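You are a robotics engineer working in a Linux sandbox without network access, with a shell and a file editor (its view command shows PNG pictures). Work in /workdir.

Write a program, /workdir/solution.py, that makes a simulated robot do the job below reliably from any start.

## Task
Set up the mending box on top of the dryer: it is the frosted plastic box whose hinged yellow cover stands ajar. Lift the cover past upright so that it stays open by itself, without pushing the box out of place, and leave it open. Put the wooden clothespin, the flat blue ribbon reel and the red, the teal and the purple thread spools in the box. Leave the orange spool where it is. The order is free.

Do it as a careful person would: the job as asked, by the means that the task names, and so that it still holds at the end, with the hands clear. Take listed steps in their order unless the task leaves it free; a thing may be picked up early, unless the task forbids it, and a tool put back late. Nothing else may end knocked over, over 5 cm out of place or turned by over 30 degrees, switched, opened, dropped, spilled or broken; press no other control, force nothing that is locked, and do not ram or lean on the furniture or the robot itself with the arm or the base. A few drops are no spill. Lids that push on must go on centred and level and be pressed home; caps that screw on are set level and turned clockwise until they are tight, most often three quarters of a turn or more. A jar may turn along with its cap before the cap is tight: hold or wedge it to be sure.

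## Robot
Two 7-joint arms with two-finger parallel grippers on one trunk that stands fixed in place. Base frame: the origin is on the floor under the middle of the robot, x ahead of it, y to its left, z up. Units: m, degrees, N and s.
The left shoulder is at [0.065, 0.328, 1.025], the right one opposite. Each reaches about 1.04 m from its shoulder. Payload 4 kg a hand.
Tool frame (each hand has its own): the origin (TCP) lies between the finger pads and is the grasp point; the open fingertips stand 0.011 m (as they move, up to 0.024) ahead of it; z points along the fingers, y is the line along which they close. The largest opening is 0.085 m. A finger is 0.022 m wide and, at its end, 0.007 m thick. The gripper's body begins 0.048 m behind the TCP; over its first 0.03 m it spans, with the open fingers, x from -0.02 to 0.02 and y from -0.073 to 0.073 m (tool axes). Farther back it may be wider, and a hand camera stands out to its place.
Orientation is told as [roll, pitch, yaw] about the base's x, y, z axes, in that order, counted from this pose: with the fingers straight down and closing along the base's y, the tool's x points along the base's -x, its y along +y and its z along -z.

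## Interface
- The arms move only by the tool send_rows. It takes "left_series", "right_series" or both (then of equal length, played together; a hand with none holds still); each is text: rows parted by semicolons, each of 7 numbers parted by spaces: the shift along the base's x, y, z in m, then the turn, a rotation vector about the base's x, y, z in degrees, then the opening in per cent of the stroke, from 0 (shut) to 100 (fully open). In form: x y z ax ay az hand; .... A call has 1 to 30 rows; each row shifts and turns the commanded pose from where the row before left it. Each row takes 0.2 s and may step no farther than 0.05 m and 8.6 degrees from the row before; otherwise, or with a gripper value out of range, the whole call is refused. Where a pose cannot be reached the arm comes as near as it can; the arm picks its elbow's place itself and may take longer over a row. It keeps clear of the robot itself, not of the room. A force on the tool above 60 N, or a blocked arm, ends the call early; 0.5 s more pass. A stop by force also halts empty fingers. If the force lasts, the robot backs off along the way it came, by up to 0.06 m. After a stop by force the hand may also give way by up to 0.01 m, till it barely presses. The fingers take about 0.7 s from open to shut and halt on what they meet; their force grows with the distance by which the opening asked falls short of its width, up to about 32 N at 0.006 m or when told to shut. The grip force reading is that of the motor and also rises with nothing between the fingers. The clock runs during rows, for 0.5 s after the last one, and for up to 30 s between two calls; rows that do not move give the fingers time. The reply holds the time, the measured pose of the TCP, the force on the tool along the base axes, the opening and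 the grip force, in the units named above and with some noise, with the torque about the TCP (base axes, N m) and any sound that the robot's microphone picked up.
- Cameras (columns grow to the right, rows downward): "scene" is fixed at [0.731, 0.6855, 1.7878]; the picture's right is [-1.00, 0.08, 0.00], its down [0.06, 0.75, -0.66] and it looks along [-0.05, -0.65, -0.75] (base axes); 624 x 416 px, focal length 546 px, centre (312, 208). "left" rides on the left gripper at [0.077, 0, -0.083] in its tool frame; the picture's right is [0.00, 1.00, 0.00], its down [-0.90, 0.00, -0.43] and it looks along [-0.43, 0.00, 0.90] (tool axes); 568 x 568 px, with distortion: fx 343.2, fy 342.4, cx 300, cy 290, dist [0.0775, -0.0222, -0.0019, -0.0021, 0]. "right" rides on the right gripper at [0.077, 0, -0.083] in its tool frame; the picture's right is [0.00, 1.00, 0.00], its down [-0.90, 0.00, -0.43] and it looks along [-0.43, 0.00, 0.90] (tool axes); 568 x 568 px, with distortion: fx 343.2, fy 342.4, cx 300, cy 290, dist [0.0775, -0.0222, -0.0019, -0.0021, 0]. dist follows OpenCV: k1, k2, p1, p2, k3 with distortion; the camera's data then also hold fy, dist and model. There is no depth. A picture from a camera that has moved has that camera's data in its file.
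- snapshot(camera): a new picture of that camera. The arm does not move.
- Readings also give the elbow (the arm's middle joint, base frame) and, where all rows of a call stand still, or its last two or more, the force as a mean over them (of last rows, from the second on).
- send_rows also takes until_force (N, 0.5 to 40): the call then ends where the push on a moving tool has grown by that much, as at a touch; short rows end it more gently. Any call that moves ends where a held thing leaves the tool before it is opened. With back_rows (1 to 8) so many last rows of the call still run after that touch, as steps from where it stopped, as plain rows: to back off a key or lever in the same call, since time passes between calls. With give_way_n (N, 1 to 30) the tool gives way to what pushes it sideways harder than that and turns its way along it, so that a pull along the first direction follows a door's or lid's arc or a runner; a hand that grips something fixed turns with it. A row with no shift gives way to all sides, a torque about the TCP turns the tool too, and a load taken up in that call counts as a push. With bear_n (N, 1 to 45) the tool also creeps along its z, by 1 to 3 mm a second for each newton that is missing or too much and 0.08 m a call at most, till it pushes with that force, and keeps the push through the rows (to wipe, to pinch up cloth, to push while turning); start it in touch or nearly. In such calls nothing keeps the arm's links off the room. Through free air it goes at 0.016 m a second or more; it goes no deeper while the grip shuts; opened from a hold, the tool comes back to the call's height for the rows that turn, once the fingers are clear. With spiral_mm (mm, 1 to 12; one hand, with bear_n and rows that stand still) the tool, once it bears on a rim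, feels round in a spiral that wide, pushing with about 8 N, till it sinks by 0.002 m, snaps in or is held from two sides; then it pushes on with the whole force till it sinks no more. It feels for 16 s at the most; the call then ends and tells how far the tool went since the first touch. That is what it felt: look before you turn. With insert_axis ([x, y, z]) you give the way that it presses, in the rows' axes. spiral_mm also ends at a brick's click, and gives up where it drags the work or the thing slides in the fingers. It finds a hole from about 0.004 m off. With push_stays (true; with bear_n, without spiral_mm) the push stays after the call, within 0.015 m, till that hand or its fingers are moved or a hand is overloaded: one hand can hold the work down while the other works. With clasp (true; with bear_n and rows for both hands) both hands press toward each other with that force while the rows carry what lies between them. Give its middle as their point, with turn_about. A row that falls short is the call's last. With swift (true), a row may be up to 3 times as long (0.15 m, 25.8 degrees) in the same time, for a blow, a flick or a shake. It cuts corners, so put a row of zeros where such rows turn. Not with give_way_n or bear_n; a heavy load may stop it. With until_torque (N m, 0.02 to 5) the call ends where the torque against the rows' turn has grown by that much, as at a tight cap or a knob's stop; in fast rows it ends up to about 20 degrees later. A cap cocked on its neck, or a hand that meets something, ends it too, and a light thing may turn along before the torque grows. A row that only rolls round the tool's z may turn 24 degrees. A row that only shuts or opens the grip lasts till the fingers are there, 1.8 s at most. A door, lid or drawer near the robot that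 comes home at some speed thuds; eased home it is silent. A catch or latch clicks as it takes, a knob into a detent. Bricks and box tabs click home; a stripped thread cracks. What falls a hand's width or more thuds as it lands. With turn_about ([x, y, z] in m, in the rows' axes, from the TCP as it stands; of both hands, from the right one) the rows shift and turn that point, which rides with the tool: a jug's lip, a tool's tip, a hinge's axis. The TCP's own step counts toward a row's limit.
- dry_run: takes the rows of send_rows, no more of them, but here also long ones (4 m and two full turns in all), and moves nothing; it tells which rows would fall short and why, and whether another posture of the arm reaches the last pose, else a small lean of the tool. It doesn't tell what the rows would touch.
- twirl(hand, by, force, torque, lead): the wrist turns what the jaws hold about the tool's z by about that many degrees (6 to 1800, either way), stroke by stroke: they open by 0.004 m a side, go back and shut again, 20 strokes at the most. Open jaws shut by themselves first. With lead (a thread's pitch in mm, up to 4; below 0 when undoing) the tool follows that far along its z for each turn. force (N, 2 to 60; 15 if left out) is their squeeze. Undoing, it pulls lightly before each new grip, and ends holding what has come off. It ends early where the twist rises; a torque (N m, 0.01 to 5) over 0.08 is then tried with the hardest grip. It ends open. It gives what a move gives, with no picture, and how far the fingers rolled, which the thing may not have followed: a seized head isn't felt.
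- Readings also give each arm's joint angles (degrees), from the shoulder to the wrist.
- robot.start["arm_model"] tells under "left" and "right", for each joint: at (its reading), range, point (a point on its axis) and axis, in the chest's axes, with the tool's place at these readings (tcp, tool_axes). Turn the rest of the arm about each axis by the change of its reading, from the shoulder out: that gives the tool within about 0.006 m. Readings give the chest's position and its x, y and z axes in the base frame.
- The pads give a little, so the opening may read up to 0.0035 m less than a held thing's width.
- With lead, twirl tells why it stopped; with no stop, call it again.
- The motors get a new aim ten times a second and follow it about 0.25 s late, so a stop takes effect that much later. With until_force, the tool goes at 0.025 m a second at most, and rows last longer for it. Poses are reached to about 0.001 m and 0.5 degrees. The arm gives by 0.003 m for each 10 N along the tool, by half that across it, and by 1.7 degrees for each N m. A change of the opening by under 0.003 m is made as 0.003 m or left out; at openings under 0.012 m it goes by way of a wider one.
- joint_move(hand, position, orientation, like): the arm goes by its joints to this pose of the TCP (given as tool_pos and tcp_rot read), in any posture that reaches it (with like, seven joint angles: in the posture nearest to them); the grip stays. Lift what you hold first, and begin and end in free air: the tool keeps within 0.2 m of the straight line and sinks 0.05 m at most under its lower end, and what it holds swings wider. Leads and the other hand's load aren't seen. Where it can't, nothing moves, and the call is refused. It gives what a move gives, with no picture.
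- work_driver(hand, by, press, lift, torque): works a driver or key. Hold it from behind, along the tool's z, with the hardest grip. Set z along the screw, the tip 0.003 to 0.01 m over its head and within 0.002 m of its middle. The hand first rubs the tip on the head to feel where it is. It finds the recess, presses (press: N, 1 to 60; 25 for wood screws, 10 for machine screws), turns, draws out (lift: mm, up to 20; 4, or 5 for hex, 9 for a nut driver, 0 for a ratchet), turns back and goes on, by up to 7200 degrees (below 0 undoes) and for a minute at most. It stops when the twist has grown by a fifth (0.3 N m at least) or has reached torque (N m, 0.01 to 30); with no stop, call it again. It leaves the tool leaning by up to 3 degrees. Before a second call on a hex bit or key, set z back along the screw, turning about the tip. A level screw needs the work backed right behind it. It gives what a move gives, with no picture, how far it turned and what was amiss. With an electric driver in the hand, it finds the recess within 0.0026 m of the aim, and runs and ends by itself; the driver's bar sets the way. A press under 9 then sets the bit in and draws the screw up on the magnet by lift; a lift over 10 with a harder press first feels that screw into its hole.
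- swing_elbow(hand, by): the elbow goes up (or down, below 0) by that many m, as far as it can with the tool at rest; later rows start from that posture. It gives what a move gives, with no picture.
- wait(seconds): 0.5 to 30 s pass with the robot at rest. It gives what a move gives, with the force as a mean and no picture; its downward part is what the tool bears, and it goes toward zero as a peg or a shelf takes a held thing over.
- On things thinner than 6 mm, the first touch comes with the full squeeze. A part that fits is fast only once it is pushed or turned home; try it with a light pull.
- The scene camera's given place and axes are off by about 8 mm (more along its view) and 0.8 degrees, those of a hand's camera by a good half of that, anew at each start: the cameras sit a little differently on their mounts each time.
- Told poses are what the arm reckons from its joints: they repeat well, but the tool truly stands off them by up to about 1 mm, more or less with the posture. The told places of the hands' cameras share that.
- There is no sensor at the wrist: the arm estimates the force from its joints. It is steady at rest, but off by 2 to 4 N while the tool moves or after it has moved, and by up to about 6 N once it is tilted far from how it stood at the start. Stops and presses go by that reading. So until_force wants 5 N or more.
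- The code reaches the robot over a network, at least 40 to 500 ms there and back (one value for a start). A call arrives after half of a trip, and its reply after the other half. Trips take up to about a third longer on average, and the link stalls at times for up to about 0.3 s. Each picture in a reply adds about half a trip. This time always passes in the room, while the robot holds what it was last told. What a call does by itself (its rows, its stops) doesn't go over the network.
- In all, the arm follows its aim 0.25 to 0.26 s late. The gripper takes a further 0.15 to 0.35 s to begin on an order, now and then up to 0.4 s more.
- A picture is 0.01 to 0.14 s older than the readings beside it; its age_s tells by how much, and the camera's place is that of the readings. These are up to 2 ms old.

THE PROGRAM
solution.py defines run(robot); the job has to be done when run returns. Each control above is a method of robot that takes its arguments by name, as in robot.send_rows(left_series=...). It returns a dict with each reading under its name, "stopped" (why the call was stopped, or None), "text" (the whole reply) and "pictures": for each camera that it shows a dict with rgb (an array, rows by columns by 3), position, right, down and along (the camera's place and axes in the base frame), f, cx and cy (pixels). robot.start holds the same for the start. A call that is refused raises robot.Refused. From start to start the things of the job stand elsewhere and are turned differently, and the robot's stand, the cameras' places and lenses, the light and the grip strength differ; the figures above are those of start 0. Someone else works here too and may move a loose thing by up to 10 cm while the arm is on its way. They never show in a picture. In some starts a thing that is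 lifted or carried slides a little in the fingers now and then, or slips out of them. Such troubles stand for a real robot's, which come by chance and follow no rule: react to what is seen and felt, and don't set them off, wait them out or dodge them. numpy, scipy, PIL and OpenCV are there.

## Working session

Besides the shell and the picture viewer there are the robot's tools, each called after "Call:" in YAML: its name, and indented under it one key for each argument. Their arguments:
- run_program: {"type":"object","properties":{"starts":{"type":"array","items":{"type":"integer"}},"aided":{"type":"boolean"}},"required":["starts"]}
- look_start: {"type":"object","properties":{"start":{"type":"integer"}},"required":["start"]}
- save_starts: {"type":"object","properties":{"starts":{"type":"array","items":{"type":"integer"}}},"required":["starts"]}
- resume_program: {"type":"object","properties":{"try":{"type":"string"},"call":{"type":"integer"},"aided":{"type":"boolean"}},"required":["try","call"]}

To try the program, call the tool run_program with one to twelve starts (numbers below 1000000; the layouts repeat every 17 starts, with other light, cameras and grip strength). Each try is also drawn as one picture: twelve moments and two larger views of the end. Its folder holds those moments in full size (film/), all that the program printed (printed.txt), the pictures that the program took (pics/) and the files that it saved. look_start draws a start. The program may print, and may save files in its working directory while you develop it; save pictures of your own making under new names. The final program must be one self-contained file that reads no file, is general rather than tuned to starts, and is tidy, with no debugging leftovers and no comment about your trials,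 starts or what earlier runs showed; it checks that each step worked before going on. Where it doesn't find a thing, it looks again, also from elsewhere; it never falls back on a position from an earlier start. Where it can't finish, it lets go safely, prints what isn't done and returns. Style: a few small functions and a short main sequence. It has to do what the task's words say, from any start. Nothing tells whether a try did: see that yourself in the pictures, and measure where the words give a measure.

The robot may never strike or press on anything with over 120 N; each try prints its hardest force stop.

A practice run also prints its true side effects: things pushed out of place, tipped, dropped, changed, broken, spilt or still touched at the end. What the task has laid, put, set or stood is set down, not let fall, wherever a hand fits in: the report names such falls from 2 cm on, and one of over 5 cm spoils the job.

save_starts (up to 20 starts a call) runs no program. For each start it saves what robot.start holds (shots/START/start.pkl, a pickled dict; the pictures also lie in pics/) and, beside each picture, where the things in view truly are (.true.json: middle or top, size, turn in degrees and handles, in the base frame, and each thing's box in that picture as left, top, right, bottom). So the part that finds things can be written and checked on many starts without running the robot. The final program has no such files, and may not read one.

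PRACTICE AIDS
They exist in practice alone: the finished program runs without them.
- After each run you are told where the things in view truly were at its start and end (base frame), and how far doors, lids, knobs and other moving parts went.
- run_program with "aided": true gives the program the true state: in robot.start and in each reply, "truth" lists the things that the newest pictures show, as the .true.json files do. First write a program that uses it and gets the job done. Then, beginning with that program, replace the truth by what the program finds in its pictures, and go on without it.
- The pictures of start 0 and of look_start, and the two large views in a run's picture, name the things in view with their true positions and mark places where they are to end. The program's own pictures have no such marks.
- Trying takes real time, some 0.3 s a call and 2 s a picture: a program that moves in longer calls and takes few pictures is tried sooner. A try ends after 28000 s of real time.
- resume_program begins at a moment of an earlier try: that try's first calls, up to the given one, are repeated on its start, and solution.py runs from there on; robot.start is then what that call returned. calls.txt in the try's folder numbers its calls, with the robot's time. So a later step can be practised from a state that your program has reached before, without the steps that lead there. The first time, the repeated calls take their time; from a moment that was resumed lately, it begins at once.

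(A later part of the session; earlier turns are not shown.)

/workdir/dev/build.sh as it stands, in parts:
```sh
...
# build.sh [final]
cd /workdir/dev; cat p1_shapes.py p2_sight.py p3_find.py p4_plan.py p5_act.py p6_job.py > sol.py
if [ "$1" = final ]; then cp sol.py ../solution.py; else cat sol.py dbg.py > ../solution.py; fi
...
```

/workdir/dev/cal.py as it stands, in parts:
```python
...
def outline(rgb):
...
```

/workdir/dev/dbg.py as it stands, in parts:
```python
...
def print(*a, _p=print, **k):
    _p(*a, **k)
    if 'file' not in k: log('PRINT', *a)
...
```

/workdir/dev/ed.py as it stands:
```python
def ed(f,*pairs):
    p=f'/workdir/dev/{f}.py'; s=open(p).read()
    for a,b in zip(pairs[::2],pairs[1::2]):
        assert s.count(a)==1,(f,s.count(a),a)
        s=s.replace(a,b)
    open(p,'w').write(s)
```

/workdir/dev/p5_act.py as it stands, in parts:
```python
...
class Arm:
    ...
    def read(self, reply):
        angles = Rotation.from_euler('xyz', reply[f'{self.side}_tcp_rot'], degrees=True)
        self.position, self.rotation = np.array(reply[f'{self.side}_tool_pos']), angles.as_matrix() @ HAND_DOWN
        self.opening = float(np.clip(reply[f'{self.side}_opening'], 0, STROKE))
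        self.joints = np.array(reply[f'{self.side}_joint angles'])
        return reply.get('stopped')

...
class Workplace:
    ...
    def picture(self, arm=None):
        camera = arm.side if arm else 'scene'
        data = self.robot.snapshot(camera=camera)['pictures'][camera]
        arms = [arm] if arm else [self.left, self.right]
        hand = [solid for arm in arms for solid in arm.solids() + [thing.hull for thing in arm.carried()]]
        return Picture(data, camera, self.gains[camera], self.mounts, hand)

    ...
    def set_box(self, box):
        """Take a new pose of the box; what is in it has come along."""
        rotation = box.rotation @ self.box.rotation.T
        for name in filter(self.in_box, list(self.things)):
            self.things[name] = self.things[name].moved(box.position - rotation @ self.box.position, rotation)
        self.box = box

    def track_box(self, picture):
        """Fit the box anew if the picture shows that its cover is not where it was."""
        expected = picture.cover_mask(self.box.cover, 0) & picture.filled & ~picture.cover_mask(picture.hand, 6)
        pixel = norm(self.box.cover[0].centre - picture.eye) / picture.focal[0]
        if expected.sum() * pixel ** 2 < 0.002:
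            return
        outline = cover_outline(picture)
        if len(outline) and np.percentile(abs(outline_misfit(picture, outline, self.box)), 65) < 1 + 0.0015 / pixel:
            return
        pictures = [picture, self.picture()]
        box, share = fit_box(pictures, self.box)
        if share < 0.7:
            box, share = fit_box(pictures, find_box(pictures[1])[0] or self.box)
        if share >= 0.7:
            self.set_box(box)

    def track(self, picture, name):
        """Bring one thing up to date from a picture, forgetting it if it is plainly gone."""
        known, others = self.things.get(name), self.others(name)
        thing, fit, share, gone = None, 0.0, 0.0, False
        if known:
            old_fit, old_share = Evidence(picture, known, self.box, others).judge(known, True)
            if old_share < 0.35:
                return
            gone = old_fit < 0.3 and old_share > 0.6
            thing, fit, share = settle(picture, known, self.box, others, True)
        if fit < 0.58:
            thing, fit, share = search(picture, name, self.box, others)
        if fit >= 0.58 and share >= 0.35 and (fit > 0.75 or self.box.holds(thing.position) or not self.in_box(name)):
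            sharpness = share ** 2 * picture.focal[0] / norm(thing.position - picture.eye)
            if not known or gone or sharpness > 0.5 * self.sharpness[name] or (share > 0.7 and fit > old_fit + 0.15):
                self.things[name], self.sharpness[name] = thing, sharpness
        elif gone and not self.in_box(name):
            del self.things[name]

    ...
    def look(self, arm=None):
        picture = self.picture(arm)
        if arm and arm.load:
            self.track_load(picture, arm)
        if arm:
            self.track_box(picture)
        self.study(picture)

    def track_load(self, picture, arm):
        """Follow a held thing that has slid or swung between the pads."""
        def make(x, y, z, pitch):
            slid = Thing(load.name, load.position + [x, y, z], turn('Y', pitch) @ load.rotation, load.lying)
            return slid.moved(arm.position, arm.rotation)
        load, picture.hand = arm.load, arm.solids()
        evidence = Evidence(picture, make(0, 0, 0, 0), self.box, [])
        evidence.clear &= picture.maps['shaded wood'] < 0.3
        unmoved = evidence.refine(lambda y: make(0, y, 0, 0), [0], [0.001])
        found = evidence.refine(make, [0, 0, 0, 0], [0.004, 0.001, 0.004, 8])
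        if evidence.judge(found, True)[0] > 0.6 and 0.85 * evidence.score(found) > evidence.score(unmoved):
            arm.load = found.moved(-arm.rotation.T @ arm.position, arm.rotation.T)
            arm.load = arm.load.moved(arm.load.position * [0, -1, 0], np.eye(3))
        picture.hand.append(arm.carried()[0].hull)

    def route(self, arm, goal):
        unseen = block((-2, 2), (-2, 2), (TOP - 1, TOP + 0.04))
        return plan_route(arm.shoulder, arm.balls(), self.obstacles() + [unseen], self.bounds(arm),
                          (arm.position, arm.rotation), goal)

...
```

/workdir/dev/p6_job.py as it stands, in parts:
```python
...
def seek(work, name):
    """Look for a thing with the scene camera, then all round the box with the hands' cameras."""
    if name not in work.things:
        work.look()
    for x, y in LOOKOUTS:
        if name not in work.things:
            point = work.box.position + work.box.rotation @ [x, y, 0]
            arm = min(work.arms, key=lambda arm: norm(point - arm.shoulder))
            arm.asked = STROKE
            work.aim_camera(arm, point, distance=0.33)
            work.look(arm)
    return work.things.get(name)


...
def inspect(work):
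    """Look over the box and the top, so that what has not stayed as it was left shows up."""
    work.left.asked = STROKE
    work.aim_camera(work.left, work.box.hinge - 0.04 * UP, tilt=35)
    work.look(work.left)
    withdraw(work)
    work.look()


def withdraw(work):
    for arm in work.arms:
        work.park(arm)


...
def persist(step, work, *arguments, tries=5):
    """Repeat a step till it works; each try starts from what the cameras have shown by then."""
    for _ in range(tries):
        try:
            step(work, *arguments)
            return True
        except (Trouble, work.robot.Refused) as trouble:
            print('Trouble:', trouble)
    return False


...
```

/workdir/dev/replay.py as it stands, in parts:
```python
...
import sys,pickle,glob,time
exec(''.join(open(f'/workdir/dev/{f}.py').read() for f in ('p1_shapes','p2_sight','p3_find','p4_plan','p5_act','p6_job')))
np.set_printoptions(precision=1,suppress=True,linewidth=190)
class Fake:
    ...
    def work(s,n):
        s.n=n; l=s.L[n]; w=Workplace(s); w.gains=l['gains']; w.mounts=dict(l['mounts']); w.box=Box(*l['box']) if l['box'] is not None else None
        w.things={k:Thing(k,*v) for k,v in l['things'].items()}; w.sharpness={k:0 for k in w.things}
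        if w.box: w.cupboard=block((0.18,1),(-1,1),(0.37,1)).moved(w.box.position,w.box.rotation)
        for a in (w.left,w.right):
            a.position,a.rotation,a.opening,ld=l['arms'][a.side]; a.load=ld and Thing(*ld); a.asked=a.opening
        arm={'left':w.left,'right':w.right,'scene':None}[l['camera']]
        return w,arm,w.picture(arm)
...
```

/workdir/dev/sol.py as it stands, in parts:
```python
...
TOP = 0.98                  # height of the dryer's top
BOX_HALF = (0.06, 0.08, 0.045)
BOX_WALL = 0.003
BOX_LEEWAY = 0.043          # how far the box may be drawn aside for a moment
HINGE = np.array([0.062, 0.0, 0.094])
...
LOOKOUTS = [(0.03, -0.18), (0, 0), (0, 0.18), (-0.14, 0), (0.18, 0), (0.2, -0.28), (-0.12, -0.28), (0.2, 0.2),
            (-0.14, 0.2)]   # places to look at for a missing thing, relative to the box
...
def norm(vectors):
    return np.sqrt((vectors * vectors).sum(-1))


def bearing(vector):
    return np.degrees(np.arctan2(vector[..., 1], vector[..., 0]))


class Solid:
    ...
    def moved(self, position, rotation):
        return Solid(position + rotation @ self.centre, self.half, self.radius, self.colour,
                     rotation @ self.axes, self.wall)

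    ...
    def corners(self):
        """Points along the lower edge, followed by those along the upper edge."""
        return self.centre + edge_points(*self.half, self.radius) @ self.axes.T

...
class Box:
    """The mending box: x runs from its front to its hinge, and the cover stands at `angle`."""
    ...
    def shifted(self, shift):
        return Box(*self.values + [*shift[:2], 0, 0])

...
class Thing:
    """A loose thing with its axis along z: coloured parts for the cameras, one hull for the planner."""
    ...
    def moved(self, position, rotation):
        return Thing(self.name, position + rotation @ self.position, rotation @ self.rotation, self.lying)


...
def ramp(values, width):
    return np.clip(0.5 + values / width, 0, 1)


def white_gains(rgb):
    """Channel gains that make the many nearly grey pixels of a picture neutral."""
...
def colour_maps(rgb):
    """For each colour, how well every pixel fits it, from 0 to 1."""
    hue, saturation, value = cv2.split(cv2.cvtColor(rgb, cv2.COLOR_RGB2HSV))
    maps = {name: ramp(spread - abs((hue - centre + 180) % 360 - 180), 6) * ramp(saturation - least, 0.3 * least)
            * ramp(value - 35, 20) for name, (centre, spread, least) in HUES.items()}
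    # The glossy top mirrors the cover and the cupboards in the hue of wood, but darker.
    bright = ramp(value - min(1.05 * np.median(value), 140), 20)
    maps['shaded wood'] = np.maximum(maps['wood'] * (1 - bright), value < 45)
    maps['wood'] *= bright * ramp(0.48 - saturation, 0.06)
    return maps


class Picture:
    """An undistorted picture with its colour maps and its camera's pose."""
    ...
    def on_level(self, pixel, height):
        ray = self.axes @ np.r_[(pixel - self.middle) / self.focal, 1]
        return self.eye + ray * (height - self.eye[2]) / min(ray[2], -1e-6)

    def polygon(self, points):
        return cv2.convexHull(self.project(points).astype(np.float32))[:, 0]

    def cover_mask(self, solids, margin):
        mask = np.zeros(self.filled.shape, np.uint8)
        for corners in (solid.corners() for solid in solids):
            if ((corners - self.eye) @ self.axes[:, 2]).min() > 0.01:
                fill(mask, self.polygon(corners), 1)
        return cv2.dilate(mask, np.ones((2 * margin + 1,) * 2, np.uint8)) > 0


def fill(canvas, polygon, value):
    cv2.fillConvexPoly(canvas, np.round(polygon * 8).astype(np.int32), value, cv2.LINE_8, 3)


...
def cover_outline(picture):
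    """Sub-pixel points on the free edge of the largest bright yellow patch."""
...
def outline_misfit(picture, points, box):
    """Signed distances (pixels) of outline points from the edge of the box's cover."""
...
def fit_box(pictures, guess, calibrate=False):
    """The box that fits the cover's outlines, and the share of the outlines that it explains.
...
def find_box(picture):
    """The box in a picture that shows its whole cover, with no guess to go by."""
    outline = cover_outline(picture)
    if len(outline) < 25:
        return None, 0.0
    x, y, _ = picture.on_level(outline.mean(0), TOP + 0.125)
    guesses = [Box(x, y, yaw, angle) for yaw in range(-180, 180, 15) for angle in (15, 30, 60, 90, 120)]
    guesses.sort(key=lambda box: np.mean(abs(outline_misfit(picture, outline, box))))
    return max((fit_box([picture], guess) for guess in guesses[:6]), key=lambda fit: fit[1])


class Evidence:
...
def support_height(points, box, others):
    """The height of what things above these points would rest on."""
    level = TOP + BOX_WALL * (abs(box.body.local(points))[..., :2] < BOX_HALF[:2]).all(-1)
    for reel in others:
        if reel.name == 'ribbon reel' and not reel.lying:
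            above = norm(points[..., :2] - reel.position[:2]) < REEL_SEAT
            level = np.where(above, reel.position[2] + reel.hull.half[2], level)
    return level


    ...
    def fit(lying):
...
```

```bash
cd /workdir; cut -c1-200 runs/012_start6/log.txt | sed -n '4,5p;36,72p'; echo; grep -nE "look|SET|PICK" runs/012_start9/log.txt | cut -c1-170 | sed -n '5,17p'; grep -c . runs/012_start9/log.txt; tail -n 12 runs/012_start9/log.txt | cut -c1-200
```

```text
 31  76.0 survey lid 29/29 box[ 0.3 -0.1 -0.3] ora(1 -1 0) tea(1 1 0) pur(1 -1 0) rib(-2 4 0) clo(-0 1 0) red(-1 1 0) unk: {'scene': array([ -4.4,   1.1,  -0.3,  -6.3, -13.2,  -2.8]), 'right': array([
 31  76.0 PICK purple spool right open 0.052 want None cost 0.19 ('gap 18.4', array([40.9, 78.1, -0.1, 40. , 18.7,  1.8,  8.6]))
 89 261.7   at l [0.2 0.5 0.5] 0.3deg F [ 0.9 -1.8  0.5] q [ 21  66  32   6 -41  88  23]
 93 267.6 look l lid 119/119 box[ 1.8 -1.6 -0.3] ora(1 -2 0) tea(1 -1 0) clo(-1 1 0) red(-1 -0 0) pur(-1 0 0) rib(1 -1 -1) unk:
 93 267.6 cover lid 119/119 box[ 1.8 -1.6 -0.3] ora(1 -2 0) tea(1 -1 0) clo(-1 1 0) red(-1 -0 0) pur(-1 0 0) rib(1 -1 -1) unk:
 93 267.6 PICK clothespin left open 0.031 want 28 cost 0.26 ('gap 14.4', array([-49.9,  27.3,  -0.1,  21.7,   4.3,  -5.1,   5.9]))
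 96 272.9 look l lid 119/119 box[ 1.8 -1.6 -0.3] ora(1 -2 0) tea(1 -1 0) clo(-1 1 0) red(-1 -0 0) pur(-0 -0 0) rib(-0 -1 -1) unk:
 97 278.8   at l [ 0.8 -0.2  0.3] 0.1deg F [ 1.7 -0.1 -0.4] q [ 36  34  27  76 -37  55  51]
 98 280.3   shut 8.9
100 282.5 look l lid 119/119 box[ 1.8 -1.6 -0.3] ora(1 -2 0) tea(1 -1 0) red(-1 -0 0) pur(-1 -0 0) rib(-1 -1 -1) clo*(-1 1 0) unk:clo
100 282.5 SET clothespin plan_into_box cost 0.14 gap 5.1 [  6.  -19.  -40.5  24.4  -1.9   9.2   0. ]
103 293.8 look l lid 119/119 box[ 1.8 -1.6 -0.3] ora(1 -2 0) tea(1 -1 0) red(-1 -0 0) pur(-1 -0 0) rib(-1 -1 -1) clo*(-2 1 1) unk:clo
104 301.9   at l [ 0.   0.  -0.1] 0.1deg F [ 2.7 -0.7  1.8] q [ 23  63  30  10 -39  87  21]
108 308.4 look l lid 119/119 box[ 1.8 -1.6 -0.3] ora(1 -2 0) tea(1 -1 0) red(-1 0 0) pur(-1 -0 0) rib(1 -1 -1) clo(-0 0 -1) unk:
108 308.4 cover lid 119/119 box[ 1.8 -1.6 -0.3] ora(1 -2 0) tea(1 -1 0) red(-1 0 0) pur(-1 -0 0) rib(1 -1 -1) clo(-0 0 -1) unk:
108 308.4 PICK red spool left open 0.052 want 28 cost 0.05 ('gap 19.8', array([-26.1,  29.1,  -0.5,  13.7,  19.4,   3.1,   7.8]))
112 313.5 look l lid 61/119 box[ 89.  -87.6  -0.1] ora(1 -2 0) tea(1 -1 0) red(1 -0 0) pur(-1 -0 0) rib(86 -90 -1) clo(101 -49 -1) unk:
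113 319.8   at l [0.7 0.6 0.1] 0.1deg F [ 1.8 -2.5 -2.8] q [ 39  64  38  10 -35  79  -3]
114 321.2   shut 29.2
116 323.6 look l lid 61/119 box[ 89.  -87.6  -0.1] ora(1 -2 0) tea(1 -1 0) pur(-1 -0 0) rib(86 -90 -1) clo(101 -49 -1) red*(1 -1 -1) unk:red
116 323.6 SET red spool plan_onto_top cost 0.38 gap 18.1 [-15.2 250.2 -45.7  36.    0.6  11.2   0. ]
119 348.3 look l lid 61/119 box[ 89.  -87.6  -0.1] tea(1 -1 0) pur(-1 -0 0) rib(86 -90 -1) clo(101 -49 -1) red*(1 -1 -0) unk:red
120 355.3   at l [0.1 0.  0.7] 0.3deg F [ 2.2 -0.4 -0.3] q [ 43  66  34   7 -35  72   5]
124 360.9 look l lid 61/119 box[ 89.  -87.6  -0.1] tea(1 -1 0) pur(-1 -0 0) rib(86 -90 -1) clo(101 -49 -1) red(0 -0 0) unk:
125 360.9   short l [ 43  58  36   7 -37  74   5] left hand would fall short: row 8, 9, 10, 11, 12, 13, 14, 15, 16, 17, 18, 19, 20, 21, 22, 23 (row 8: joint 4 at its end (1 is at the shoulder); short 
126 369.3   unwind l [ 66 -24  39  89  28  82 -23]
129 381.8   at l [-2.   0.2 28.8] 48.3deg F [ 3.3 -1.2 -2.5] q [ 47  73  -2   2  78  58 -79]
129 381.8 PRINT Trouble: the left hand did not arrive (None)
130 381.8   short l [ 47  72  -1   2  78  57 -79] left hand would fall short: row 3, 4, 5, 6, 7, 8, 9, 10, 11, 12, 13, 14, 15, 16, 17, 18 (row 3: joint 4 at its end (1 is at the shoulder); short by 0.
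131 389.1   unwind l [ 16 -14  16  88   3  75   0]
134 399.2   at l [-0.8 -0.6 29.7] 48.7deg F [ 2.6 -0.8 -1.1] q [ 47  72   5   3  72  57 -80]
134 399.2 PRINT Trouble: the left hand did not arrive (None)
135 399.2   short l [ 47  72   5   3  71  57 -79] left hand would fall short: row 3, 4, 5, 6, 7, 8, 9, 10, 11, 12, 13, 14, 15, 16, 17, 18 (row 3: joint 4 at its end (1 is at the shoulder); short by 0.
136 406.4   unwind l [ 24 -15  20  88   6  75  -1]
139 417.0   at l [-1.7  2.6 28.8] 48.0deg F [ 3.5 -1.4 -1.9] q [ 47  73  -4   2  80  58 -79]
139 417.0 PRINT Trouble: the left hand did not arrive (None)
140 417.0   short l [ 47  72  -4   1  80  58 -78] left hand would fall short: row 3, 4, 5, 6, 7, 8, 9, 10, 11, 12, 13, 14, 15, 16, 17, 18 (row 3: joint 4 at its end (1 is at the shoulder); short by 0.
141 424.4   unwind l [ 13 -14  14  87   2  75   1]
144 434.7   at l [-1.9  0.5 29.2] 48.4deg F [ 3.9 -1.5 -1.1] q [ 47  71   0   5  78  58 -80]

12: 43 126.0 look r lid 29/29 box[-1.3  2.   0. ] ora(-1 3 0) red(-1 3 0) tea(1 4 0) pur(-1 3 0) rib(-6 9 0) clo*(0 1 -3) unk:clo
14: 49 137.8 look r lid 29/29 box[-1.3  2.   0. ] ora(-1 3 0) red(-1 3 0) tea(1 4 0) pur(-1 3 0) rib(-6 9 0) clo(2 2 0) unk:
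16: 54 156.7 look l lid 29/29 box[-1.3  2.   0. ] ora(-0 2 0) red(-1 3 0) tea(-0 2 0) pur(-1 3 0) rib(-6 9 0) clo(2 2 0) unk:
19: 61 168.9 look l lid 29/28 box[0.  1.3 0.2] ora(-0 2 0) red(-1 3 0) tea(-0 2 0) pur(-0 2 0) rib(-6 9 0) clo(2 2 0) unk:
20: 61 168.9 PICK purple spool right open 0.038 want None cost 0.64 ('gap 5.5', array([49.6, 81. ,  2.4,  0.4, 19.8, -3.3, 14.8]))
23: 66 193.6 look r lid 29/28 box[0.  1.3 0.2] ora(0 4 0) red(-1 3 0) tea(-0 2 0) pur(0 3 0) rib(-6 9 0) clo(2 2 0) unk:
26: 71 203.9 look r lid 29/28 box[0.  1.3 0.2] ora(0 5 0) red(-1 3 0) tea(-0 2 0) rib(-6 9 0) clo(2 2 0) pur*(1 2 -0) unk:pur
27: 71 203.9 SET purple spool plan_onto_top cost 0.01 gap 19.9 [-107.6  129.2   27.7   80.2    0.3    2.9    0.1]
28: 74 211.4 look r lid 29/28 box[0.  1.3 0.2] ora(-1 2 0) red(-1 3 0) tea(-0 2 0) rib(-6 9 0) clo(2 2 0) pur*(-0 1 6) unk:pur
31: 80 225.4 look r lid 29/28 box[0.  1.3 0.2] ora(-1 2 0) red(-1 3 0) tea(-1 2 0) rib(-6 9 0) clo(2 2 0) pur(-1 0 0) unk:
33: 85 249.5 look l lid 29/28 box[0.  1.3 0.2] ora(-1 2 0) red(-1 3 0) tea(-1 2 0) rib(-6 9 0) clo(2 2 0) pur(-1 0 0) unk:
36: 91 261.9 look l lid 29/28 box[ 0.1 -0.2  0.2] ora(-1 2 0) red(-1 3 0) tea(-0 2 0) rib(-6 9 0) clo(2 2 0) pur(-1 0 0) unk:
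37: 94 266.1 look l lid 29/28 box[ 0.1 -0.2  0.2] ora(-1 3 0) red(-1 3 0) tea(-0 4 0) rib(-6 9 0) clo(2 2 0) pur(-1 0 0) unk:
106
187 520.0   at l [ 0.1  0.2 -0.4] 0.1deg F [-0.6  0.2  2.3] q [  9  25  -5  87  11  33 -14]
188 522.0   shut 29.3
190 524.0 look l lid 118/118 box[ 2.9 -1.5  0.1] ora(-1 3 0) rib(1 -1 -1) clo(3 -3 -1) red(0 2 -1) tea(1 1 -1) pur*(1 -0 0) unk:pur
190 524.0 SET purple spool plan_into_box cost 1.00 gap 5.1 [-10.9  -5.6  -0.6  31.8  -1.2   0.8   0.1]
193 539.4 look l lid 118/118 box[ 2.9 -1.5  0.1] ora(-1 3 0) rib(1 -1 -1) clo(3 -3 -1) red(0 2 -1) tea(1 1 -1) pur*(9 0 1) unk:pur
194 546.2   at l [0.4 0.2 0.6] 0.5deg F [-1.5  0.   0.8] q [ 23  61  -1  12  12  79 -22]
198 551.3 look l lid 118/118 box[ 2.9 -1.5  0.1] ora(-1 3 0) rib(1 -1 -1) clo(-0 2 -1) red(-1 2 -1) tea(-1 2 -1) pur(-1 2 -1) unk:
201 554.6 look l lid 118/118 box[ 2.9 -1.5  0.1] ora(-0 3 0) rib(1 -1 -1) clo(-1 2 -1) red(-1 2 -1) tea(-1 2 -1) pur(-1 2 -1) unk:
202 560.0   unwind l [ -4 -13   2  87  -2  75   6]
204 560.9 look s lid 118/118 box[ 2.9 -1.5  0.1] rib(1 -1 -1) clo(-1 2 -1) red(-1 2 -1) tea(-1 2 -1) pur(-1 2 -1) unk:
204 560.9 PRINT Done.
204 560.9 real 1215 cpu 214
```

```bash
cd /workdir/dev; export OMP_NUM_THREADS=1; python3 replay.py 012_start6 111 112; cd ../runs; for d in 011_* 012_*; do echo $d $(grep -oE "lid [0-9/]+ box\[[^]]*\]" $d/log.txt | uniq | head -5 | paste -sd' '); done
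```

```text
011_start0 lid 29/29 box[-0.6 0.7 -0.2] lid 117/117 box[ 1.4 1.1 -0.3] lid 117/117 box[ 0.4 1.1 -0.3]
011_start1 lid 29/29 box[-2.5 0.4 0.1] lid 116/116 box[ 0.3 -0.9 0.1] lid 116/116 box[-0.7 -0.9 0.1]
011_start10 lid 28/29 box[-0.7 -0.9 0. ] lid 120/120 box[ 0.6 -0.9 0.2]
011_start14 lid 29/29 box[-0.4 1.2 -0.3] lid 120/120 box[ 1.9 0.5 -0.2] lid 119/120 box[ 1.4 -0.9 -0.1] lid 119/120 box[ 0.1 -1.3 0.6] lid 119/120 box[ 0.6 -2.2 1. ]
011_start5 lid 29/29 box[-0.6 -0.1 -0. ] lid 119/119 box[ 0.7 -1.2 0.2] lid 118/119 box[-0.2 -5.5 1.8]
011_start6 lid 29/29 box[ 0.5 -0. -0.3] lid 119/118 box[ 2.4 -1.3 -0.8] lid 118/118 box[ 3.6 0.2 -0.9] lid 118/108 box[ 27.6 -19.8 -1.9] lid 118/93 box[16.6 -9.8 -1.9]
011_start7 lid 29/29 box[-0. -0.6 -0.1] lid 119/119 box[ 1.5 -0.3 -0.2]
012_start13 lid 29/29 box[-0.2 0.9 -0.2] lid 119/118 box[ 1.4 -1. 0. ]
012_start19 lid 29/29 box[-1.3 0.6 0.1] lid 118/118 box[ 1. 0.9 -0.1] lid 118/118 box[-0. 0.9 -0.1]
012_start21 lid 29/29 box[-0.5 1.3 -0.2] lid 118/118 box[ 1.9 -0.7 -0.3]
012_start25 lid 29/29 box[-1.6 -0.1 -0. ] lid 118/118 box[ 0.9 0.4 -0.1]
012_start6 lid 29/29 box[ 0.3 -0.1 -0.3] lid 119/119 box[ 1.8 -1.6 -0.3] lid 61/119 box[ 89. -87.6 -0.1]
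012_start9 lid 29/29 box[-1.3 2. 0. ] lid 29/28 box[0. 1.3 0.2] lid 29/28 box[ 0.1 -0.2 0.2] lid 119/118 box[ 1.1 2.3 -0.5] lid 118/118 box[ 2.9 -1.5 0.1]
```

View /workdir/dev/m0.png

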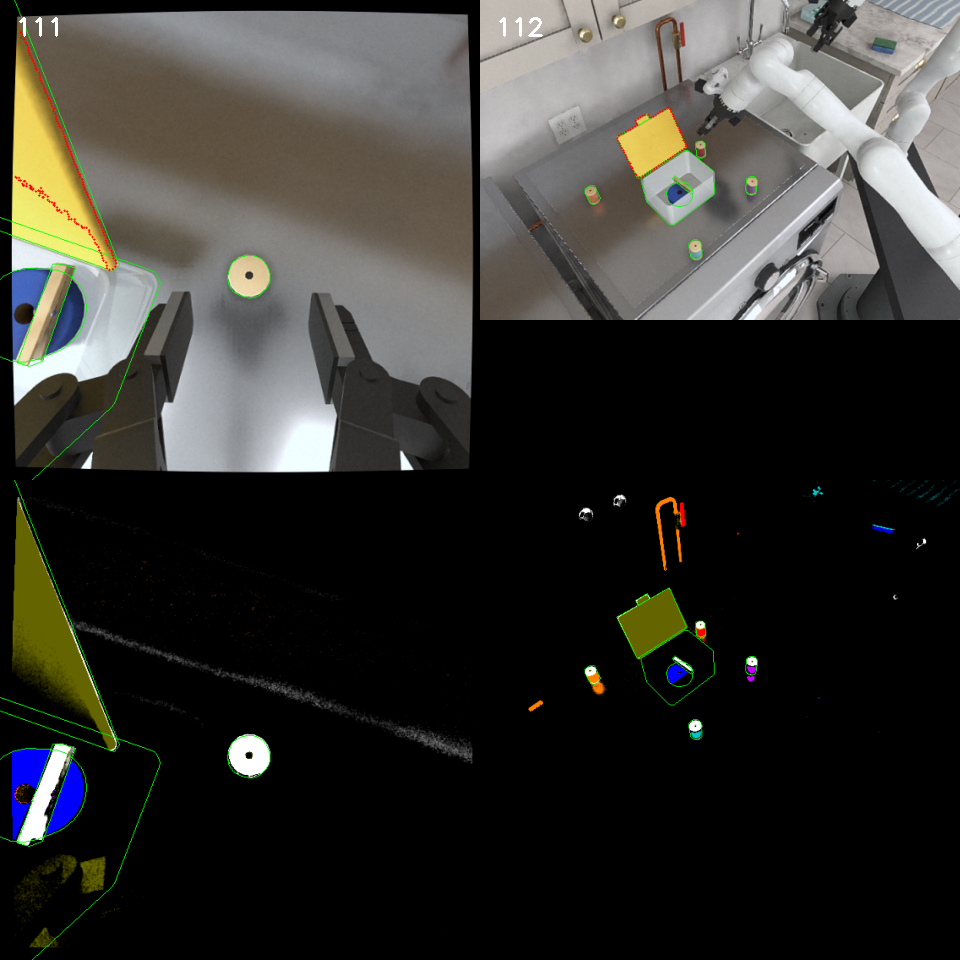

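```bash
cd /workdir/dev; export OMP_NUM_THREADS=1; cat > t14.py <<'E'
from replay import *
import replay
rows=[]
for d in sorted(glob.glob('/workdir/runs/01[12]_*')):
    run=d.split('/')[-1]; F=Fake(run+'/../'+run)
    for n,l in F.L.items():
        if l['box'] is None or n<32 or l['camera']=='scene' or not l['truth']: continue
        lid=[t for t in l['truth'] if t['name']=='freezer box lid']; b=[t for t in l['truth'] if t['name']=='freezer box']
        if not lid or not b or abs(lid[0]['now']-l['box'][3])>3 or norm(l['box'][:2]-b[0]['centre'][:2])>.003: continue
        w,arm,P=F.work(n); box=w.box
        full=P.cover_mask(box.cover,0); ex=full&P.filled&~P.cover_mask(P.hand,6); v=box.cover[0].centre-P.eye; px=norm(v)/P.focal[0]
        if ex.sum()*px**2<.002: continue
        whole=cv2.contourArea(P.polygon(box.cover[0].corners()))
        o=cover_outline(P); m=np.percentile(abs(outline_misfit(P,o,box)),65) if len(o) else 999
        fill_=P.maps['yellow'][ex].mean()
        rows.append((m*px*1000,m,abs(box.cover[0].axes[:,2]@v)/norm(v),ex.sum()/whole,fill_,px*1000,run,n))
rows.sort(reverse=True); print(len(rows))
for r in rows[:22]: print('%.1fmm %.1fpx face %.2f frac %.2f fill %.2f px %.2f %s %d'%r)
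print(np.percentile([r[0] for r in rows],[50,75,90]), sorted(round(r[4],2) for r in rows)[:12])
E
python3 - <<'E'
from ed import ed
ed('p2_sight',"'yellow': (44, 10, 0.44)","'yellow': (48, 14, 0.44)")
E
python3 t14.py
```

```text
195
18.7mm 22.9px face 0.99 frac 0.42 fill 0.81 px 0.82 012_start6 77
14.2mm 31.6px face 0.43 frac 0.03 fill 0.79 px 0.45 012_start13 116
9.9mm 22.1px face 0.43 frac 0.03 fill 0.79 px 0.45 012_start13 111
8.8mm 11.9px face 0.08 frac 0.77 fill 0.57 px 0.74 012_start9 48
3.8mm 6.2px face 0.60 frac 0.07 fill 0.91 px 0.61 012_start9 170
3.6mm 6.8px face 0.35 frac 0.10 fill 0.91 px 0.53 011_start6 96
3.3mm 3.3px face 0.65 frac 0.56 fill 0.91 px 0.99 011_start14 108
3.0mm 3.2px face 0.67 frac 0.45 fill 0.96 px 0.94 011_start14 114
3.0mm 3.7px face 0.92 frac 1.05 fill 0.98 px 0.81 012_start21 39
3.0mm 3.8px face 0.85 frac 1.05 fill 0.97 px 0.80 012_start9 99
2.9mm 4.7px face 0.61 frac 0.20 fill 0.80 px 0.62 011_start5 129
2.9mm 3.7px face 0.82 frac 1.05 fill 0.96 px 0.77 011_start6 43
2.5mm 3.1px face 0.92 frac 1.05 fill 0.98 px 0.81 012_start13 39
2.5mm 4.2px face 0.43 frac 0.87 fill 0.96 px 0.59 012_start9 60
2.4mm 3.1px face 0.81 frac 1.05 fill 0.98 px 0.80 012_start21 43
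2.4mm 4.5px face 0.33 frac 0.09 fill 0.89 px 0.53 012_start6 111
2.3mm 3.0px face 0.84 frac 1.05 fill 0.98 px 0.77 011_start7 39
2.3mm 2.8px face 0.92 frac 1.05 fill 0.98 px 0.81 012_start9 103
2.3mm 3.0px face 0.79 frac 1.05 fill 0.97 px 0.76 011_start14 61
2.2mm 2.9px face 0.92 frac 1.05 fill 0.97 px 0.78 011_start6 39
2.2mm 2.9px face 0.85 frac 1.05 fill 0.98 px 0.77 011_start10 39
2.2mm 2.8px face 0.83 frac 1.05 fill 0.98 px 0.80 012_start13 43
[0.7 1.3 2.2] [np.float32(0.36), np.float32(0.38), np.float32(0.57), np.float32(0.63), np.float32(0.66), np.float32(0.66), np.float32(0.67), np.float32(0.67), np.float32(0.68), np.float32(0.68), np.float32(0.68), np.float32(0.68)]
```

```bash
cd /workdir/runs; for d in 011_* 012_*; do echo $d $(grep -E "look" $d/log.txt | grep -oE "^ *[0-9]+|[a-z]+\*L?\([^)]*\)" | paste -sd' ' | grep -oE "[0-9]+ [a-z]+\*L?\([^)]*\)" | python3 -c "
import sys,re
print(' '.join(l.strip() for l in sys.stdin if max(abs(int(v)) for v in re.findall(r'-?\d+',l.split('(')[1]))>=3))"); done; cd ../dev; python3 replay.py 012_start9 71 74 190 193
```

```text
011_start0 100 red*(-3 0 -0)
011_start1 39 rib*(-2 0 5) 70 red*(-2 -1 -5)
011_start10 116 tea*(-0 -1 -3)
011_start14 109 clo*(0 -0 -4) 124 clo*(4 0 -1) 170 pur*(2 1 -3) 174 pur*(2 -1 -4)
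011_start5 168 pur*(1 -1 -4)
011_start6 116 tea*(2 -0 3) 119 tea*(0 -1 3)
011_start7 54 rib*(-3 -2 0) 86 clo*(3 -0 -3) 101 red*(2 -2 -4) 128 pur*(0 -1 -4) 131 pur*(0 -2 -3)
012_start13 82 red*(1 -0 -4) 85 red*(2 0 -3) 121 pur*(2 1 -4) 139 pur*(1 0 -4)
012_start19 51 rib*(-3 1 -0) 71 rib*(3 -2 -0)
012_start21 114 tea*(8 -6 -2)
012_start25 51 rib*(-5 -0 -0) 100 red*(1 0 3) 133 pur*(10 -1 -2)
012_start6
012_start9 40 clo*(2 5 -0) 43 clo*(0 1 -3) 74 pur*(-0 1 6) 175 tea*(2 -1 -3) 193 pur*(9 0 1)
```

View /workdir/dev/m0.png

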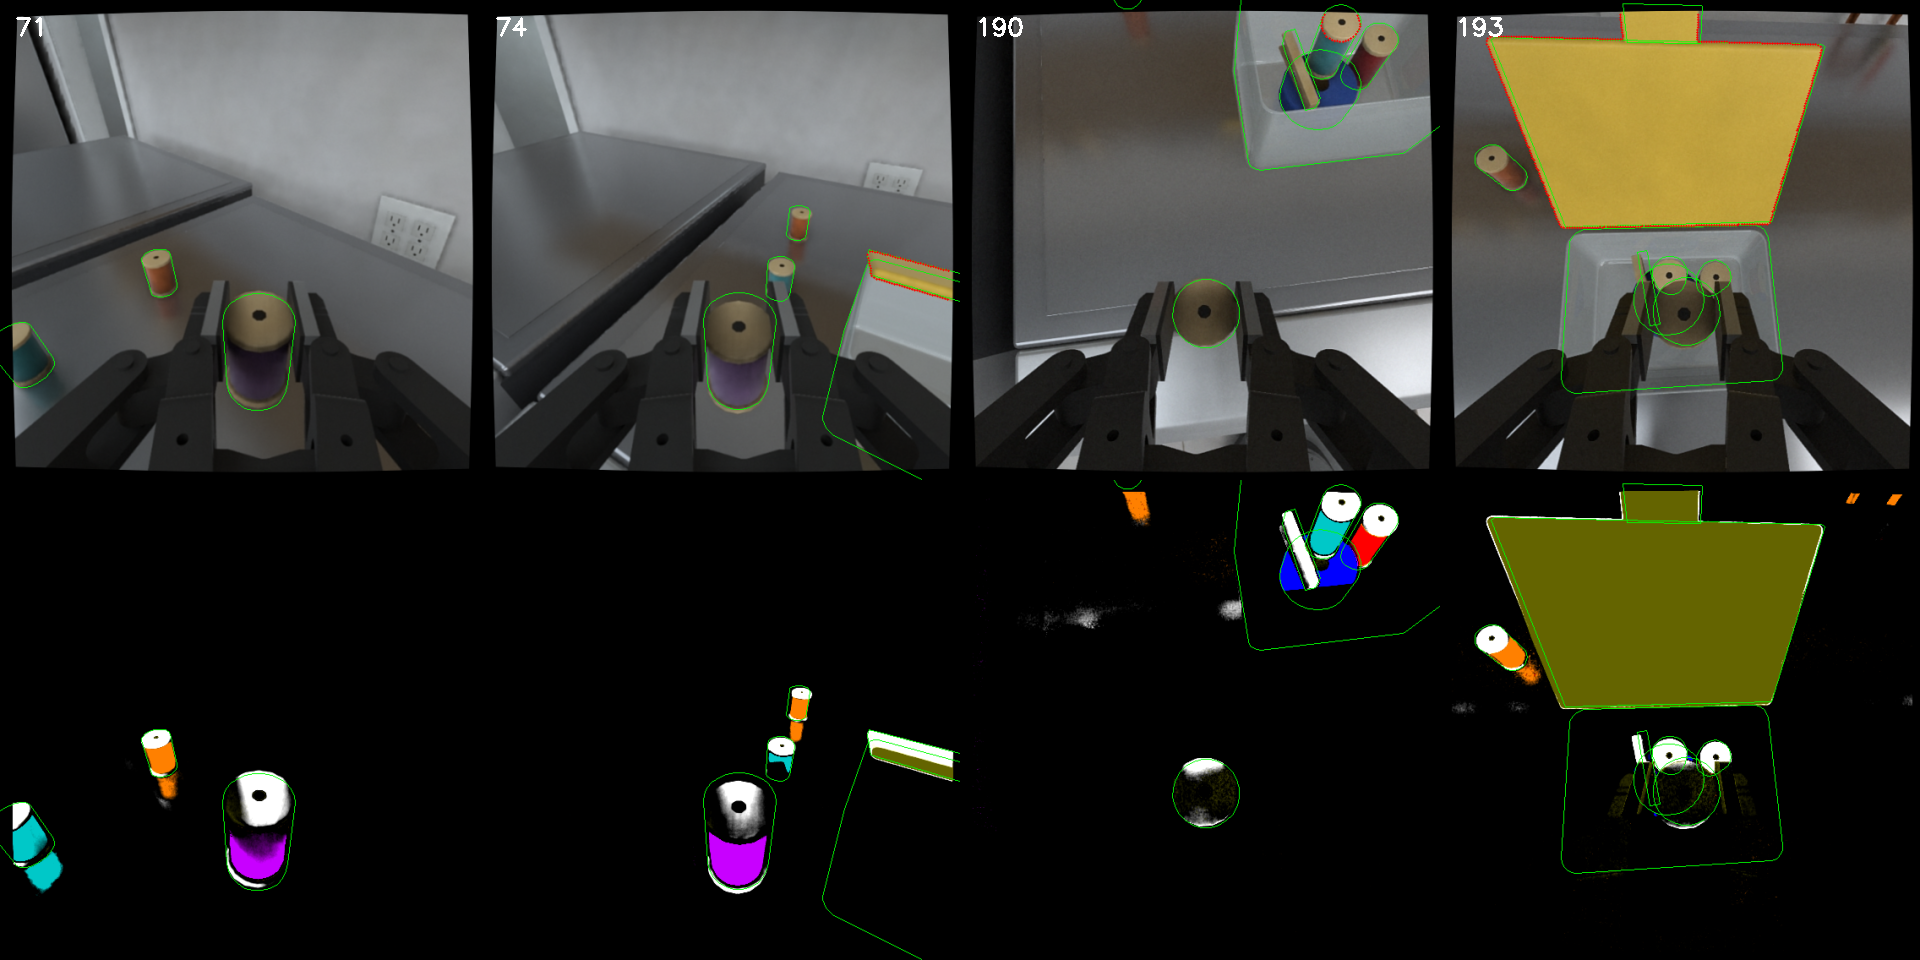

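```bash
cd /workdir/dev; export OMP_NUM_THREADS=1; cat > t15.py <<'E'
from replay import *
for d in sorted(glob.glob('/workdir/runs/'+sys.argv[1]+'_*')):
    L=pickle.load(open(d+'/looks.pkl','rb')); first=None; out=[]; allv=[]
    for l in L:
        if l['camera']=='scene' or not l['truth']: continue
        p,R,o,ld=l['arms'][l['camera']]
        if not ld: first=None; continue
        first=first or ld
        th=Thing(*first).moved(p,R)
        c=[np.array(t['centre'])+[0,0,.0035*('pin' in th.name)] for t in l['truth'] if t['name'].split()[-1]==th.name.split()[-1]]
        e=min((q-th.position for q in c),key=norm,default=None)
        if e is None: continue
        allv.append(norm(e))
        if norm(e)>.0035: out.append('%d %s(%.0f %.0f %.0f) o%.0f'%(l['n'],th.name[:3],*e*1000,o*1000))
    print(d[-11:],len(allv),'med %.1f'%(np.median(allv)*1000),' '.join(out[:8]))
E
python3 t15.py '01[12]'
```

```text
/011_start0 14 med 1.5 66 clo(-4 -4 1) o9 69 clo(-5 2 0) o9
/011_start1 10 med 1.7 39 rib(2 -0 -5) o60
011_start10 12 med 1.2 
011_start14 16 med 1.7 124 clo(-4 -0 1) o9
/011_start5 16 med 0.8 
/011_start6 33 med 1.3 55 rib(-6 -3 -4) o61 119 tea(0 1 -4) o28 240 pur(0 1 -4) o28 247 pur(-1 1 -6) o28
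/011_start7 12 med 1.2 
012_start13 11 med 1.3 53 rib(6 -3 -1) o62 67 clo(10 -1 -0) o9 120 pur(-3 -1 -2) o28
012_start19 12 med 2.4 83 clo(-3 -5 1) o9 86 clo(-5 -1 -1) o9
012_start21 12 med 0.9 
012_start25 12 med 2.3 51 rib(5 0 0) o61 54 rib(5 2 -1) o61 84 clo(3 -5 0) o9 87 clo(6 -0 -0) o9 103 red(2 -3 2) o30
/012_start6 10 med 1.2 
/012_start9 16 med 1.6 40 clo(-2 -5 0) o9 43 clo(-4 1 -1) o9 74 pur(0 -1 -6) o28
```

```bash
cd /workdir/dev; export OMP_NUM_THREADS=1 OPENBLAS_NUM_THREADS=1; python3 - <<'E'
from ed import ed
import re
s=open('p5_act.py').read()
a=s.index('    def track_load('); b=s.index('    def route(')
s=s[:a]+s[b:]
a=s.index('    def track_box('); b=s.index('    def track(self')
s=s[:a]+'''    def track_box(self, picture):
        """Fit the box anew if the picture shows that its cover is not where it was."""
        pixel = norm(self.box.cover[0].centre - picture.eye) / picture.focal[0]
        if picture.view_of(self.box.cover).sum() * pixel ** 2 < 0.002:
            return
        misfit = abs(outline_misfit(picture, cover_outline(picture), self.box))
        if len(misfit) and np.percentile(misfit, 65) < 0.5 + 0.0035 / pixel:
            return
        scene = picture if picture.camera == 'scene' else self.picture()
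        seen, share = find_box(scene)
        moved = share > 0.75 and norm(seen.cover[0].corners() - self.box.cover[0].corners()).max() > 0.012
        box, share = fit_box([picture, scene], seen if moved else self.box)
        if moved or (share > 0.85 and picture is not scene):
            self.set_box(box if share > 0.85 else seen)

'''+s[b:]
open('p5_act.py','w').write(s)
ed('p5_act','''        if arm and arm.load:
            self.track_load(picture, arm)
        if arm:
            self.track_box(picture)
''','''        self.track_box(picture)
''')
ed('p2_sight','''    maps['shaded wood'] = np.maximum(maps['wood'] * (1 - bright), value < 45)
''','',
'''    bright = ramp(value - min(1.05 * np.median(value), 140), 20)
    maps['wood'] *= bright * ramp''','''    maps['wood'] *= ramp(value - min(1.05 * np.median(value), 140), 20) * ramp''',
'''

def fill(canvas''','''
    def view_of(self, solids):
        return self.cover_mask(solids, 0) & self.filled & ~self.cover_mask(self.hand, 6)


def fill(canvas''',
'''    """The box in a picture that shows its whole cover, with no guess to go by."""''','''    """The box, with its front towards the robot, in a picture that shows its cover, and how well it fits."""''',
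'''    x, y, _ = picture.on_level(outline.mean(0), TOP + 0.125)
    guesses = [Box(x, y, yaw, angle) for yaw in range(-180, 180, 15) for angle in (15, 30, 60, 90, 120)]
    guesses.sort(key=lambda box: np.mean(abs(outline_misfit(picture, outline, box))))
    return max((fit_box([picture], guess) for guess in guesses[:6]), key=lambda fit: fit[1])
''','''    middle = picture.on_level(outline.mean(0), TOP + 0.135)
    guesses = [Box(0, 0, bearing(middle) + yaw, angle) for yaw in range(-75, 76, 15) for angle in (15, 30, 60, 90, 120)]
    guesses = [box.shifted(middle - box.cover[0].centre) for box in guesses]
    guesses.sort(key=lambda box: np.mean(abs(outline_misfit(picture, outline, box))))
    fits = [fit_box([picture], guess) for guess in guesses[:6]]
    yellow = [picture.maps['yellow'][picture.view_of(box.cover)] for box, _ in fits]
    return max(((box, min(share, 0.15 + seen.sum() / (seen.size + 1))) for (box, share), seen in zip(fits, yellow)),
               key=lambda fit: fit[1])
''')
ed('p3_find','level = TOP + BOX_WALL * (','level = TOP + BOX_FLOOR * (')
ed('p1_shapes','BOX_WALL = 0.003\n','BOX_WALL, BOX_FLOOR = 0.003, 0.004\n')
ed('p6_job','''    if name not in work.things:
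        work.look()
    for x, y in LOOKOUTS:''','''    if name not in work.things:
        take_stock(work)
    for x, y in LOOKOUTS:''',
'''    work.look(work.left)
    withdraw(work)
    work.look()
''','''    work.look(work.left)
    take_stock(work)


def take_stock(work):
    withdraw(work)
    work.look()
''',
'''    for _ in range(tries):
        try:
''','''    for attempt in range(tries):
        try:
            if attempt > 1 and work.cupboard:
                take_stock(work)
''')
E
cat > t16.py <<'E'
from replay import *
import json,time
# find_box on all saved start scenes and on all recorded scene pictures
for s in range(int(sys.argv[1]),37,2):
    st=pickle.load(open(f'/workdir/shots/{s}/start.pkl','rb')); d=st['pictures']['scene']
    P=Picture(d,'scene',white_gains(d['rgb']),{'scene':np.zeros(6)})
    T=json.load(open(glob.glob(f'/workdir/shots/{s}/pics/*scene.true.json')[0])); T=T if isinstance(T,list) else T['things']
    t=[t for t in T if t['name']=='freezer box'][0]; t0=time.time(); b,sh=find_box(P)
    print('%d:%.0fmm %.0fdeg a%.0f %.2f'%(s,norm(b.position[:2]-t['centre'][:2])*1000,b.yaw-t['yaw']-90,b.angle,sh),end=' | ')
print(time.time()-t0)
for d in sorted(glob.glob('/workdir/runs/01[12]_*'))[int(sys.argv[1])::2]:
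    run=d.split('/')[-1]; F=Fake(run+'/../'+run)
    for n,l in list(F.L.items()):
        if l['camera']!='scene' or n<32 or (run=='011_start6' and n>210): continue
        w,arm,P=F.work(n); b,sh=find_box(P); t=[t for t in l['truth'] if t['name']=='freezer box'][0]
        print(run[2:],'%d:%.0fmm %.0fdeg a%.0f %.2f'%(n,norm(b.position[:2]-t['centre'][:2])*1000,b.yaw-t['yaw']-90,b.angle,sh),end=' | ')
E
python3 t16.py 0 > s1.txt 2>&1 & python3 t16.py 1 > s2.txt 2>&1; wait; cat s1.txt s2.txt
```

```text
0:11mm 0deg a28 1.00 | 2:8mm -1deg a29 0.99 | 4:40mm 1deg a30 0.99 | 6:20mm -0deg a28 1.00 | 8:22mm -0deg a30 1.00 | 10:7mm -0deg a29 1.00 | 12:23mm 2deg a29 1.00 | 14:6mm -0deg a30 1.00 | 16:11mm -1deg a29 1.00 | 18:17mm -0deg a28 1.00 | 20:7mm 1deg a29 1.00 | 22:9mm -0deg a28 1.00 | 24:10mm 1deg a29 0.99 | 26:8mm -0deg a28 1.00 | 28:13mm 1deg a28 1.00 | 30:25mm 1deg a28 1.00 | 32:22mm -0deg a29 1.00 | 34:8mm 1deg a29 1.00 | 36:21mm 1deg a31 0.95 | 0.3054044246673584
1_start0 161:1mm 0deg a117 1.00 | 1_start10 142:1mm 0deg a120 1.00 | 1_start5 130:119mm 66deg a36 0.43 | 1_start5 138:2mm 1deg a119 1.00 | 1_start5 179:2mm 1deg a119 1.00 | 1_start7 142:2mm -1deg a119 1.00 | 2_start19 142:0mm 1deg a118 1.00 | 2_start25 144:1mm -1deg a119 1.00 | 2_start9 49:2mm -0deg a29 1.00 | 2_start9 61:2mm -0deg a29 0.97 | 2_start9 171:0mm 1deg a118 1.00 | 2_start9 204:1mm 1deg a118 1.00 | 1:14mm 0deg a28 0.95 | 3:7mm 0deg a28 1.00 | 5:2mm 0deg a29 1.00 | 7:16mm 1deg a29 1.00 | 9:15mm -1deg a31 0.80 | 11:17mm 0deg a28 1.00 | 13:11mm -0deg a28 1.00 | 15:15mm -0deg a29 1.00 | 17:5mm 1deg a29 0.96 | 19:14mm -0deg a31 0.84 | 21:16mm -0deg a29 1.00 | 23:12mm 1deg a28 0.80 | 25:1mm -0deg a29 1.00 | 27:3mm -0deg a29 1.00 | 29:15mm 0deg a29 1.00 | 31:29mm 0deg a28 0.92 | 33:10mm -1deg a31 0.97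 | 35:18mm -0deg a28 1.00 | 0.23596930503845215
1_start1 111:2mm 0deg a116 1.00 | 1_start14 96:1mm 1deg a119 1.00 | 1_start14 109:1mm 1deg a119 1.00 | 1_start14 115:1mm 1deg a119 1.00 | 1_start14 158:1mm 1deg a119 1.00 | 1_start14 174:1mm 1deg a119 1.00 | 1_start14 185:0mm 1deg a119 1.00 | 1_start6 93:126mm 74deg a32 0.72 | 1_start6 97:2mm -1deg a120 1.00 | 1_start6 135:67mm -0deg a63 0.53 | 1_start6 141:56mm -1deg a9 0.47 | 1_start6 154:116mm 44deg a49 0.35 | 1_start6 161:121mm 44deg a48 0.36 | 1_start6 168:103mm 25deg a42 0.36 | 1_start6 175:36mm 58deg a112 0.55 | 1_start6 182:56mm -1deg a9 0.52 | 1_start6 189:65mm 2deg a64 0.51 | 1_start6 195:63mm 1deg a64 0.49 | 1_start6 199:116mm 44deg a49 0.33 | 1_start6 202:63mm 1deg a64 0.49 | 2_start13 54:2mm 1deg a118 1.00 | 2_start13 106:2mm 1deg a118 1.00 | 2_start13 112:2mm 1deg a118 1.00 | 2_start13 117:2mm 1deg a118 1.00 | 2_start13 121:2mm 1deg a118 1.00 | 2_start13 127:2mm 1deg a118 1.00 | 2_start13 150:2mm 1deg a118 1.00 | 2_start21 140:1mm 1deg a119 1.00 | 2_start6 72:1mm -1deg a121 1.00 | 2_start6 78:1mm -1deg a121 1.00 | 2_start6 112:1mm -1deg a120 1.00 | 2_start6 205:1mm -1deg a121 1.00 | 
```

```bash
cd /workdir/dev; export OMP_NUM_THREADS=1 OPENBLAS_NUM_THREADS=1; python3 - <<'E'
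from ed import ed
ed('p2_sight','''    yellow = [picture.maps['yellow'][picture.view_of(box.cover)] for box, _ in fits]
    return max(((box, min(share, 0.15 + seen.sum() / (seen.size + 1))) for (box, share), seen in zip(fits, yellow)),
               key=lambda fit: fit[1])
''','''    return max(((box, min(share, 0.15 + yellow_share(picture, box))) for box, share in fits), key=lambda fit: fit[1])


def yellow_share(picture, box):
    """How much of the cover's face the picture shows in yellow."""
    area = cv2.contourArea(picture.polygon(box.cover[0].corners()))
    return picture.maps['yellow'][picture.view_of(box.cover)].sum() / (area + 1)
''')
ed('p5_act','''        moved = share > 0.75 and''','''        if share < 0.9:
            seen, share = find_box(picture)
        moved = share >= 0.9 and''')
E
cat > t17.py <<'E'
from replay import *
out=[]
for d in sorted(glob.glob('/workdir/runs/01[12]_*'))[int(sys.argv[1])::2]:
    run=d.split('/')[-1]; F=Fake(run+'/../'+run)
    for n,l in list(F.L.items()):
        if n<32 or (run[-6:]=='start6' and n>110): continue
        t=[t for t in l['truth'] if t['name']=='freezer box']
        if not t: continue
        w,arm,P=F.work(n)
        if P.view_of(w.box.cover).sum()<300: continue
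        b,sh=find_box(P)
        if b: out.append((sh,norm(b.position[:2]-t[0]['centre'][:2])*1000,l['camera'],run,n))
print(len(out),sum(o[0]>=.9 for o in out),'worst accepted',sorted([round(o[1],1) for o in out if o[0]>=.9])[-8:])
print('wrong:',sorted([(round(o[0],2),round(o[1]))+o[2:] for o in out if o[1]>12],reverse=True)[:6])
E
python3 t17.py 0 > s1.txt 2>&1 & python3 t17.py 1 > s2.txt 2>&1; wait; cat s1.txt s2.txt | sed 's/np.float[0-9]*//g'
```

```text
147 54 worst accepted [(2.0), (2.0), (2.3), (2.4), (2.5), (2.5), (3.0), (125.2)]
wrong: [((1.0), 125, 'left', '011_start5', 176), ((0.84), 24, 'right', '012_start9', 48), ((0.75), 195, 'left', '011_start5', 121), ((0.73), 45, 'left', '011_start5', 129), ((0.72), 168, 'left', '012_start19', 101), ((0.71), 171, 'left', '011_start0', 120)]
110 50 worst accepted [(2.7), (2.7), (2.8), (2.9), (2.9), (2.9), (3.3), (125.8)]
wrong: [((1.0), 126, 'left', '012_start13', 147), ((0.85), 184, 'left', '012_start13', 85), ((0.74), 157, 'left', '011_start1', 75), ((0.72), 126, 'scene', '011_start6', 93), ((0.71), 127, 'left', '011_start14', 147), ((0.71), 43, 'right', '011_start14', 36)]
```

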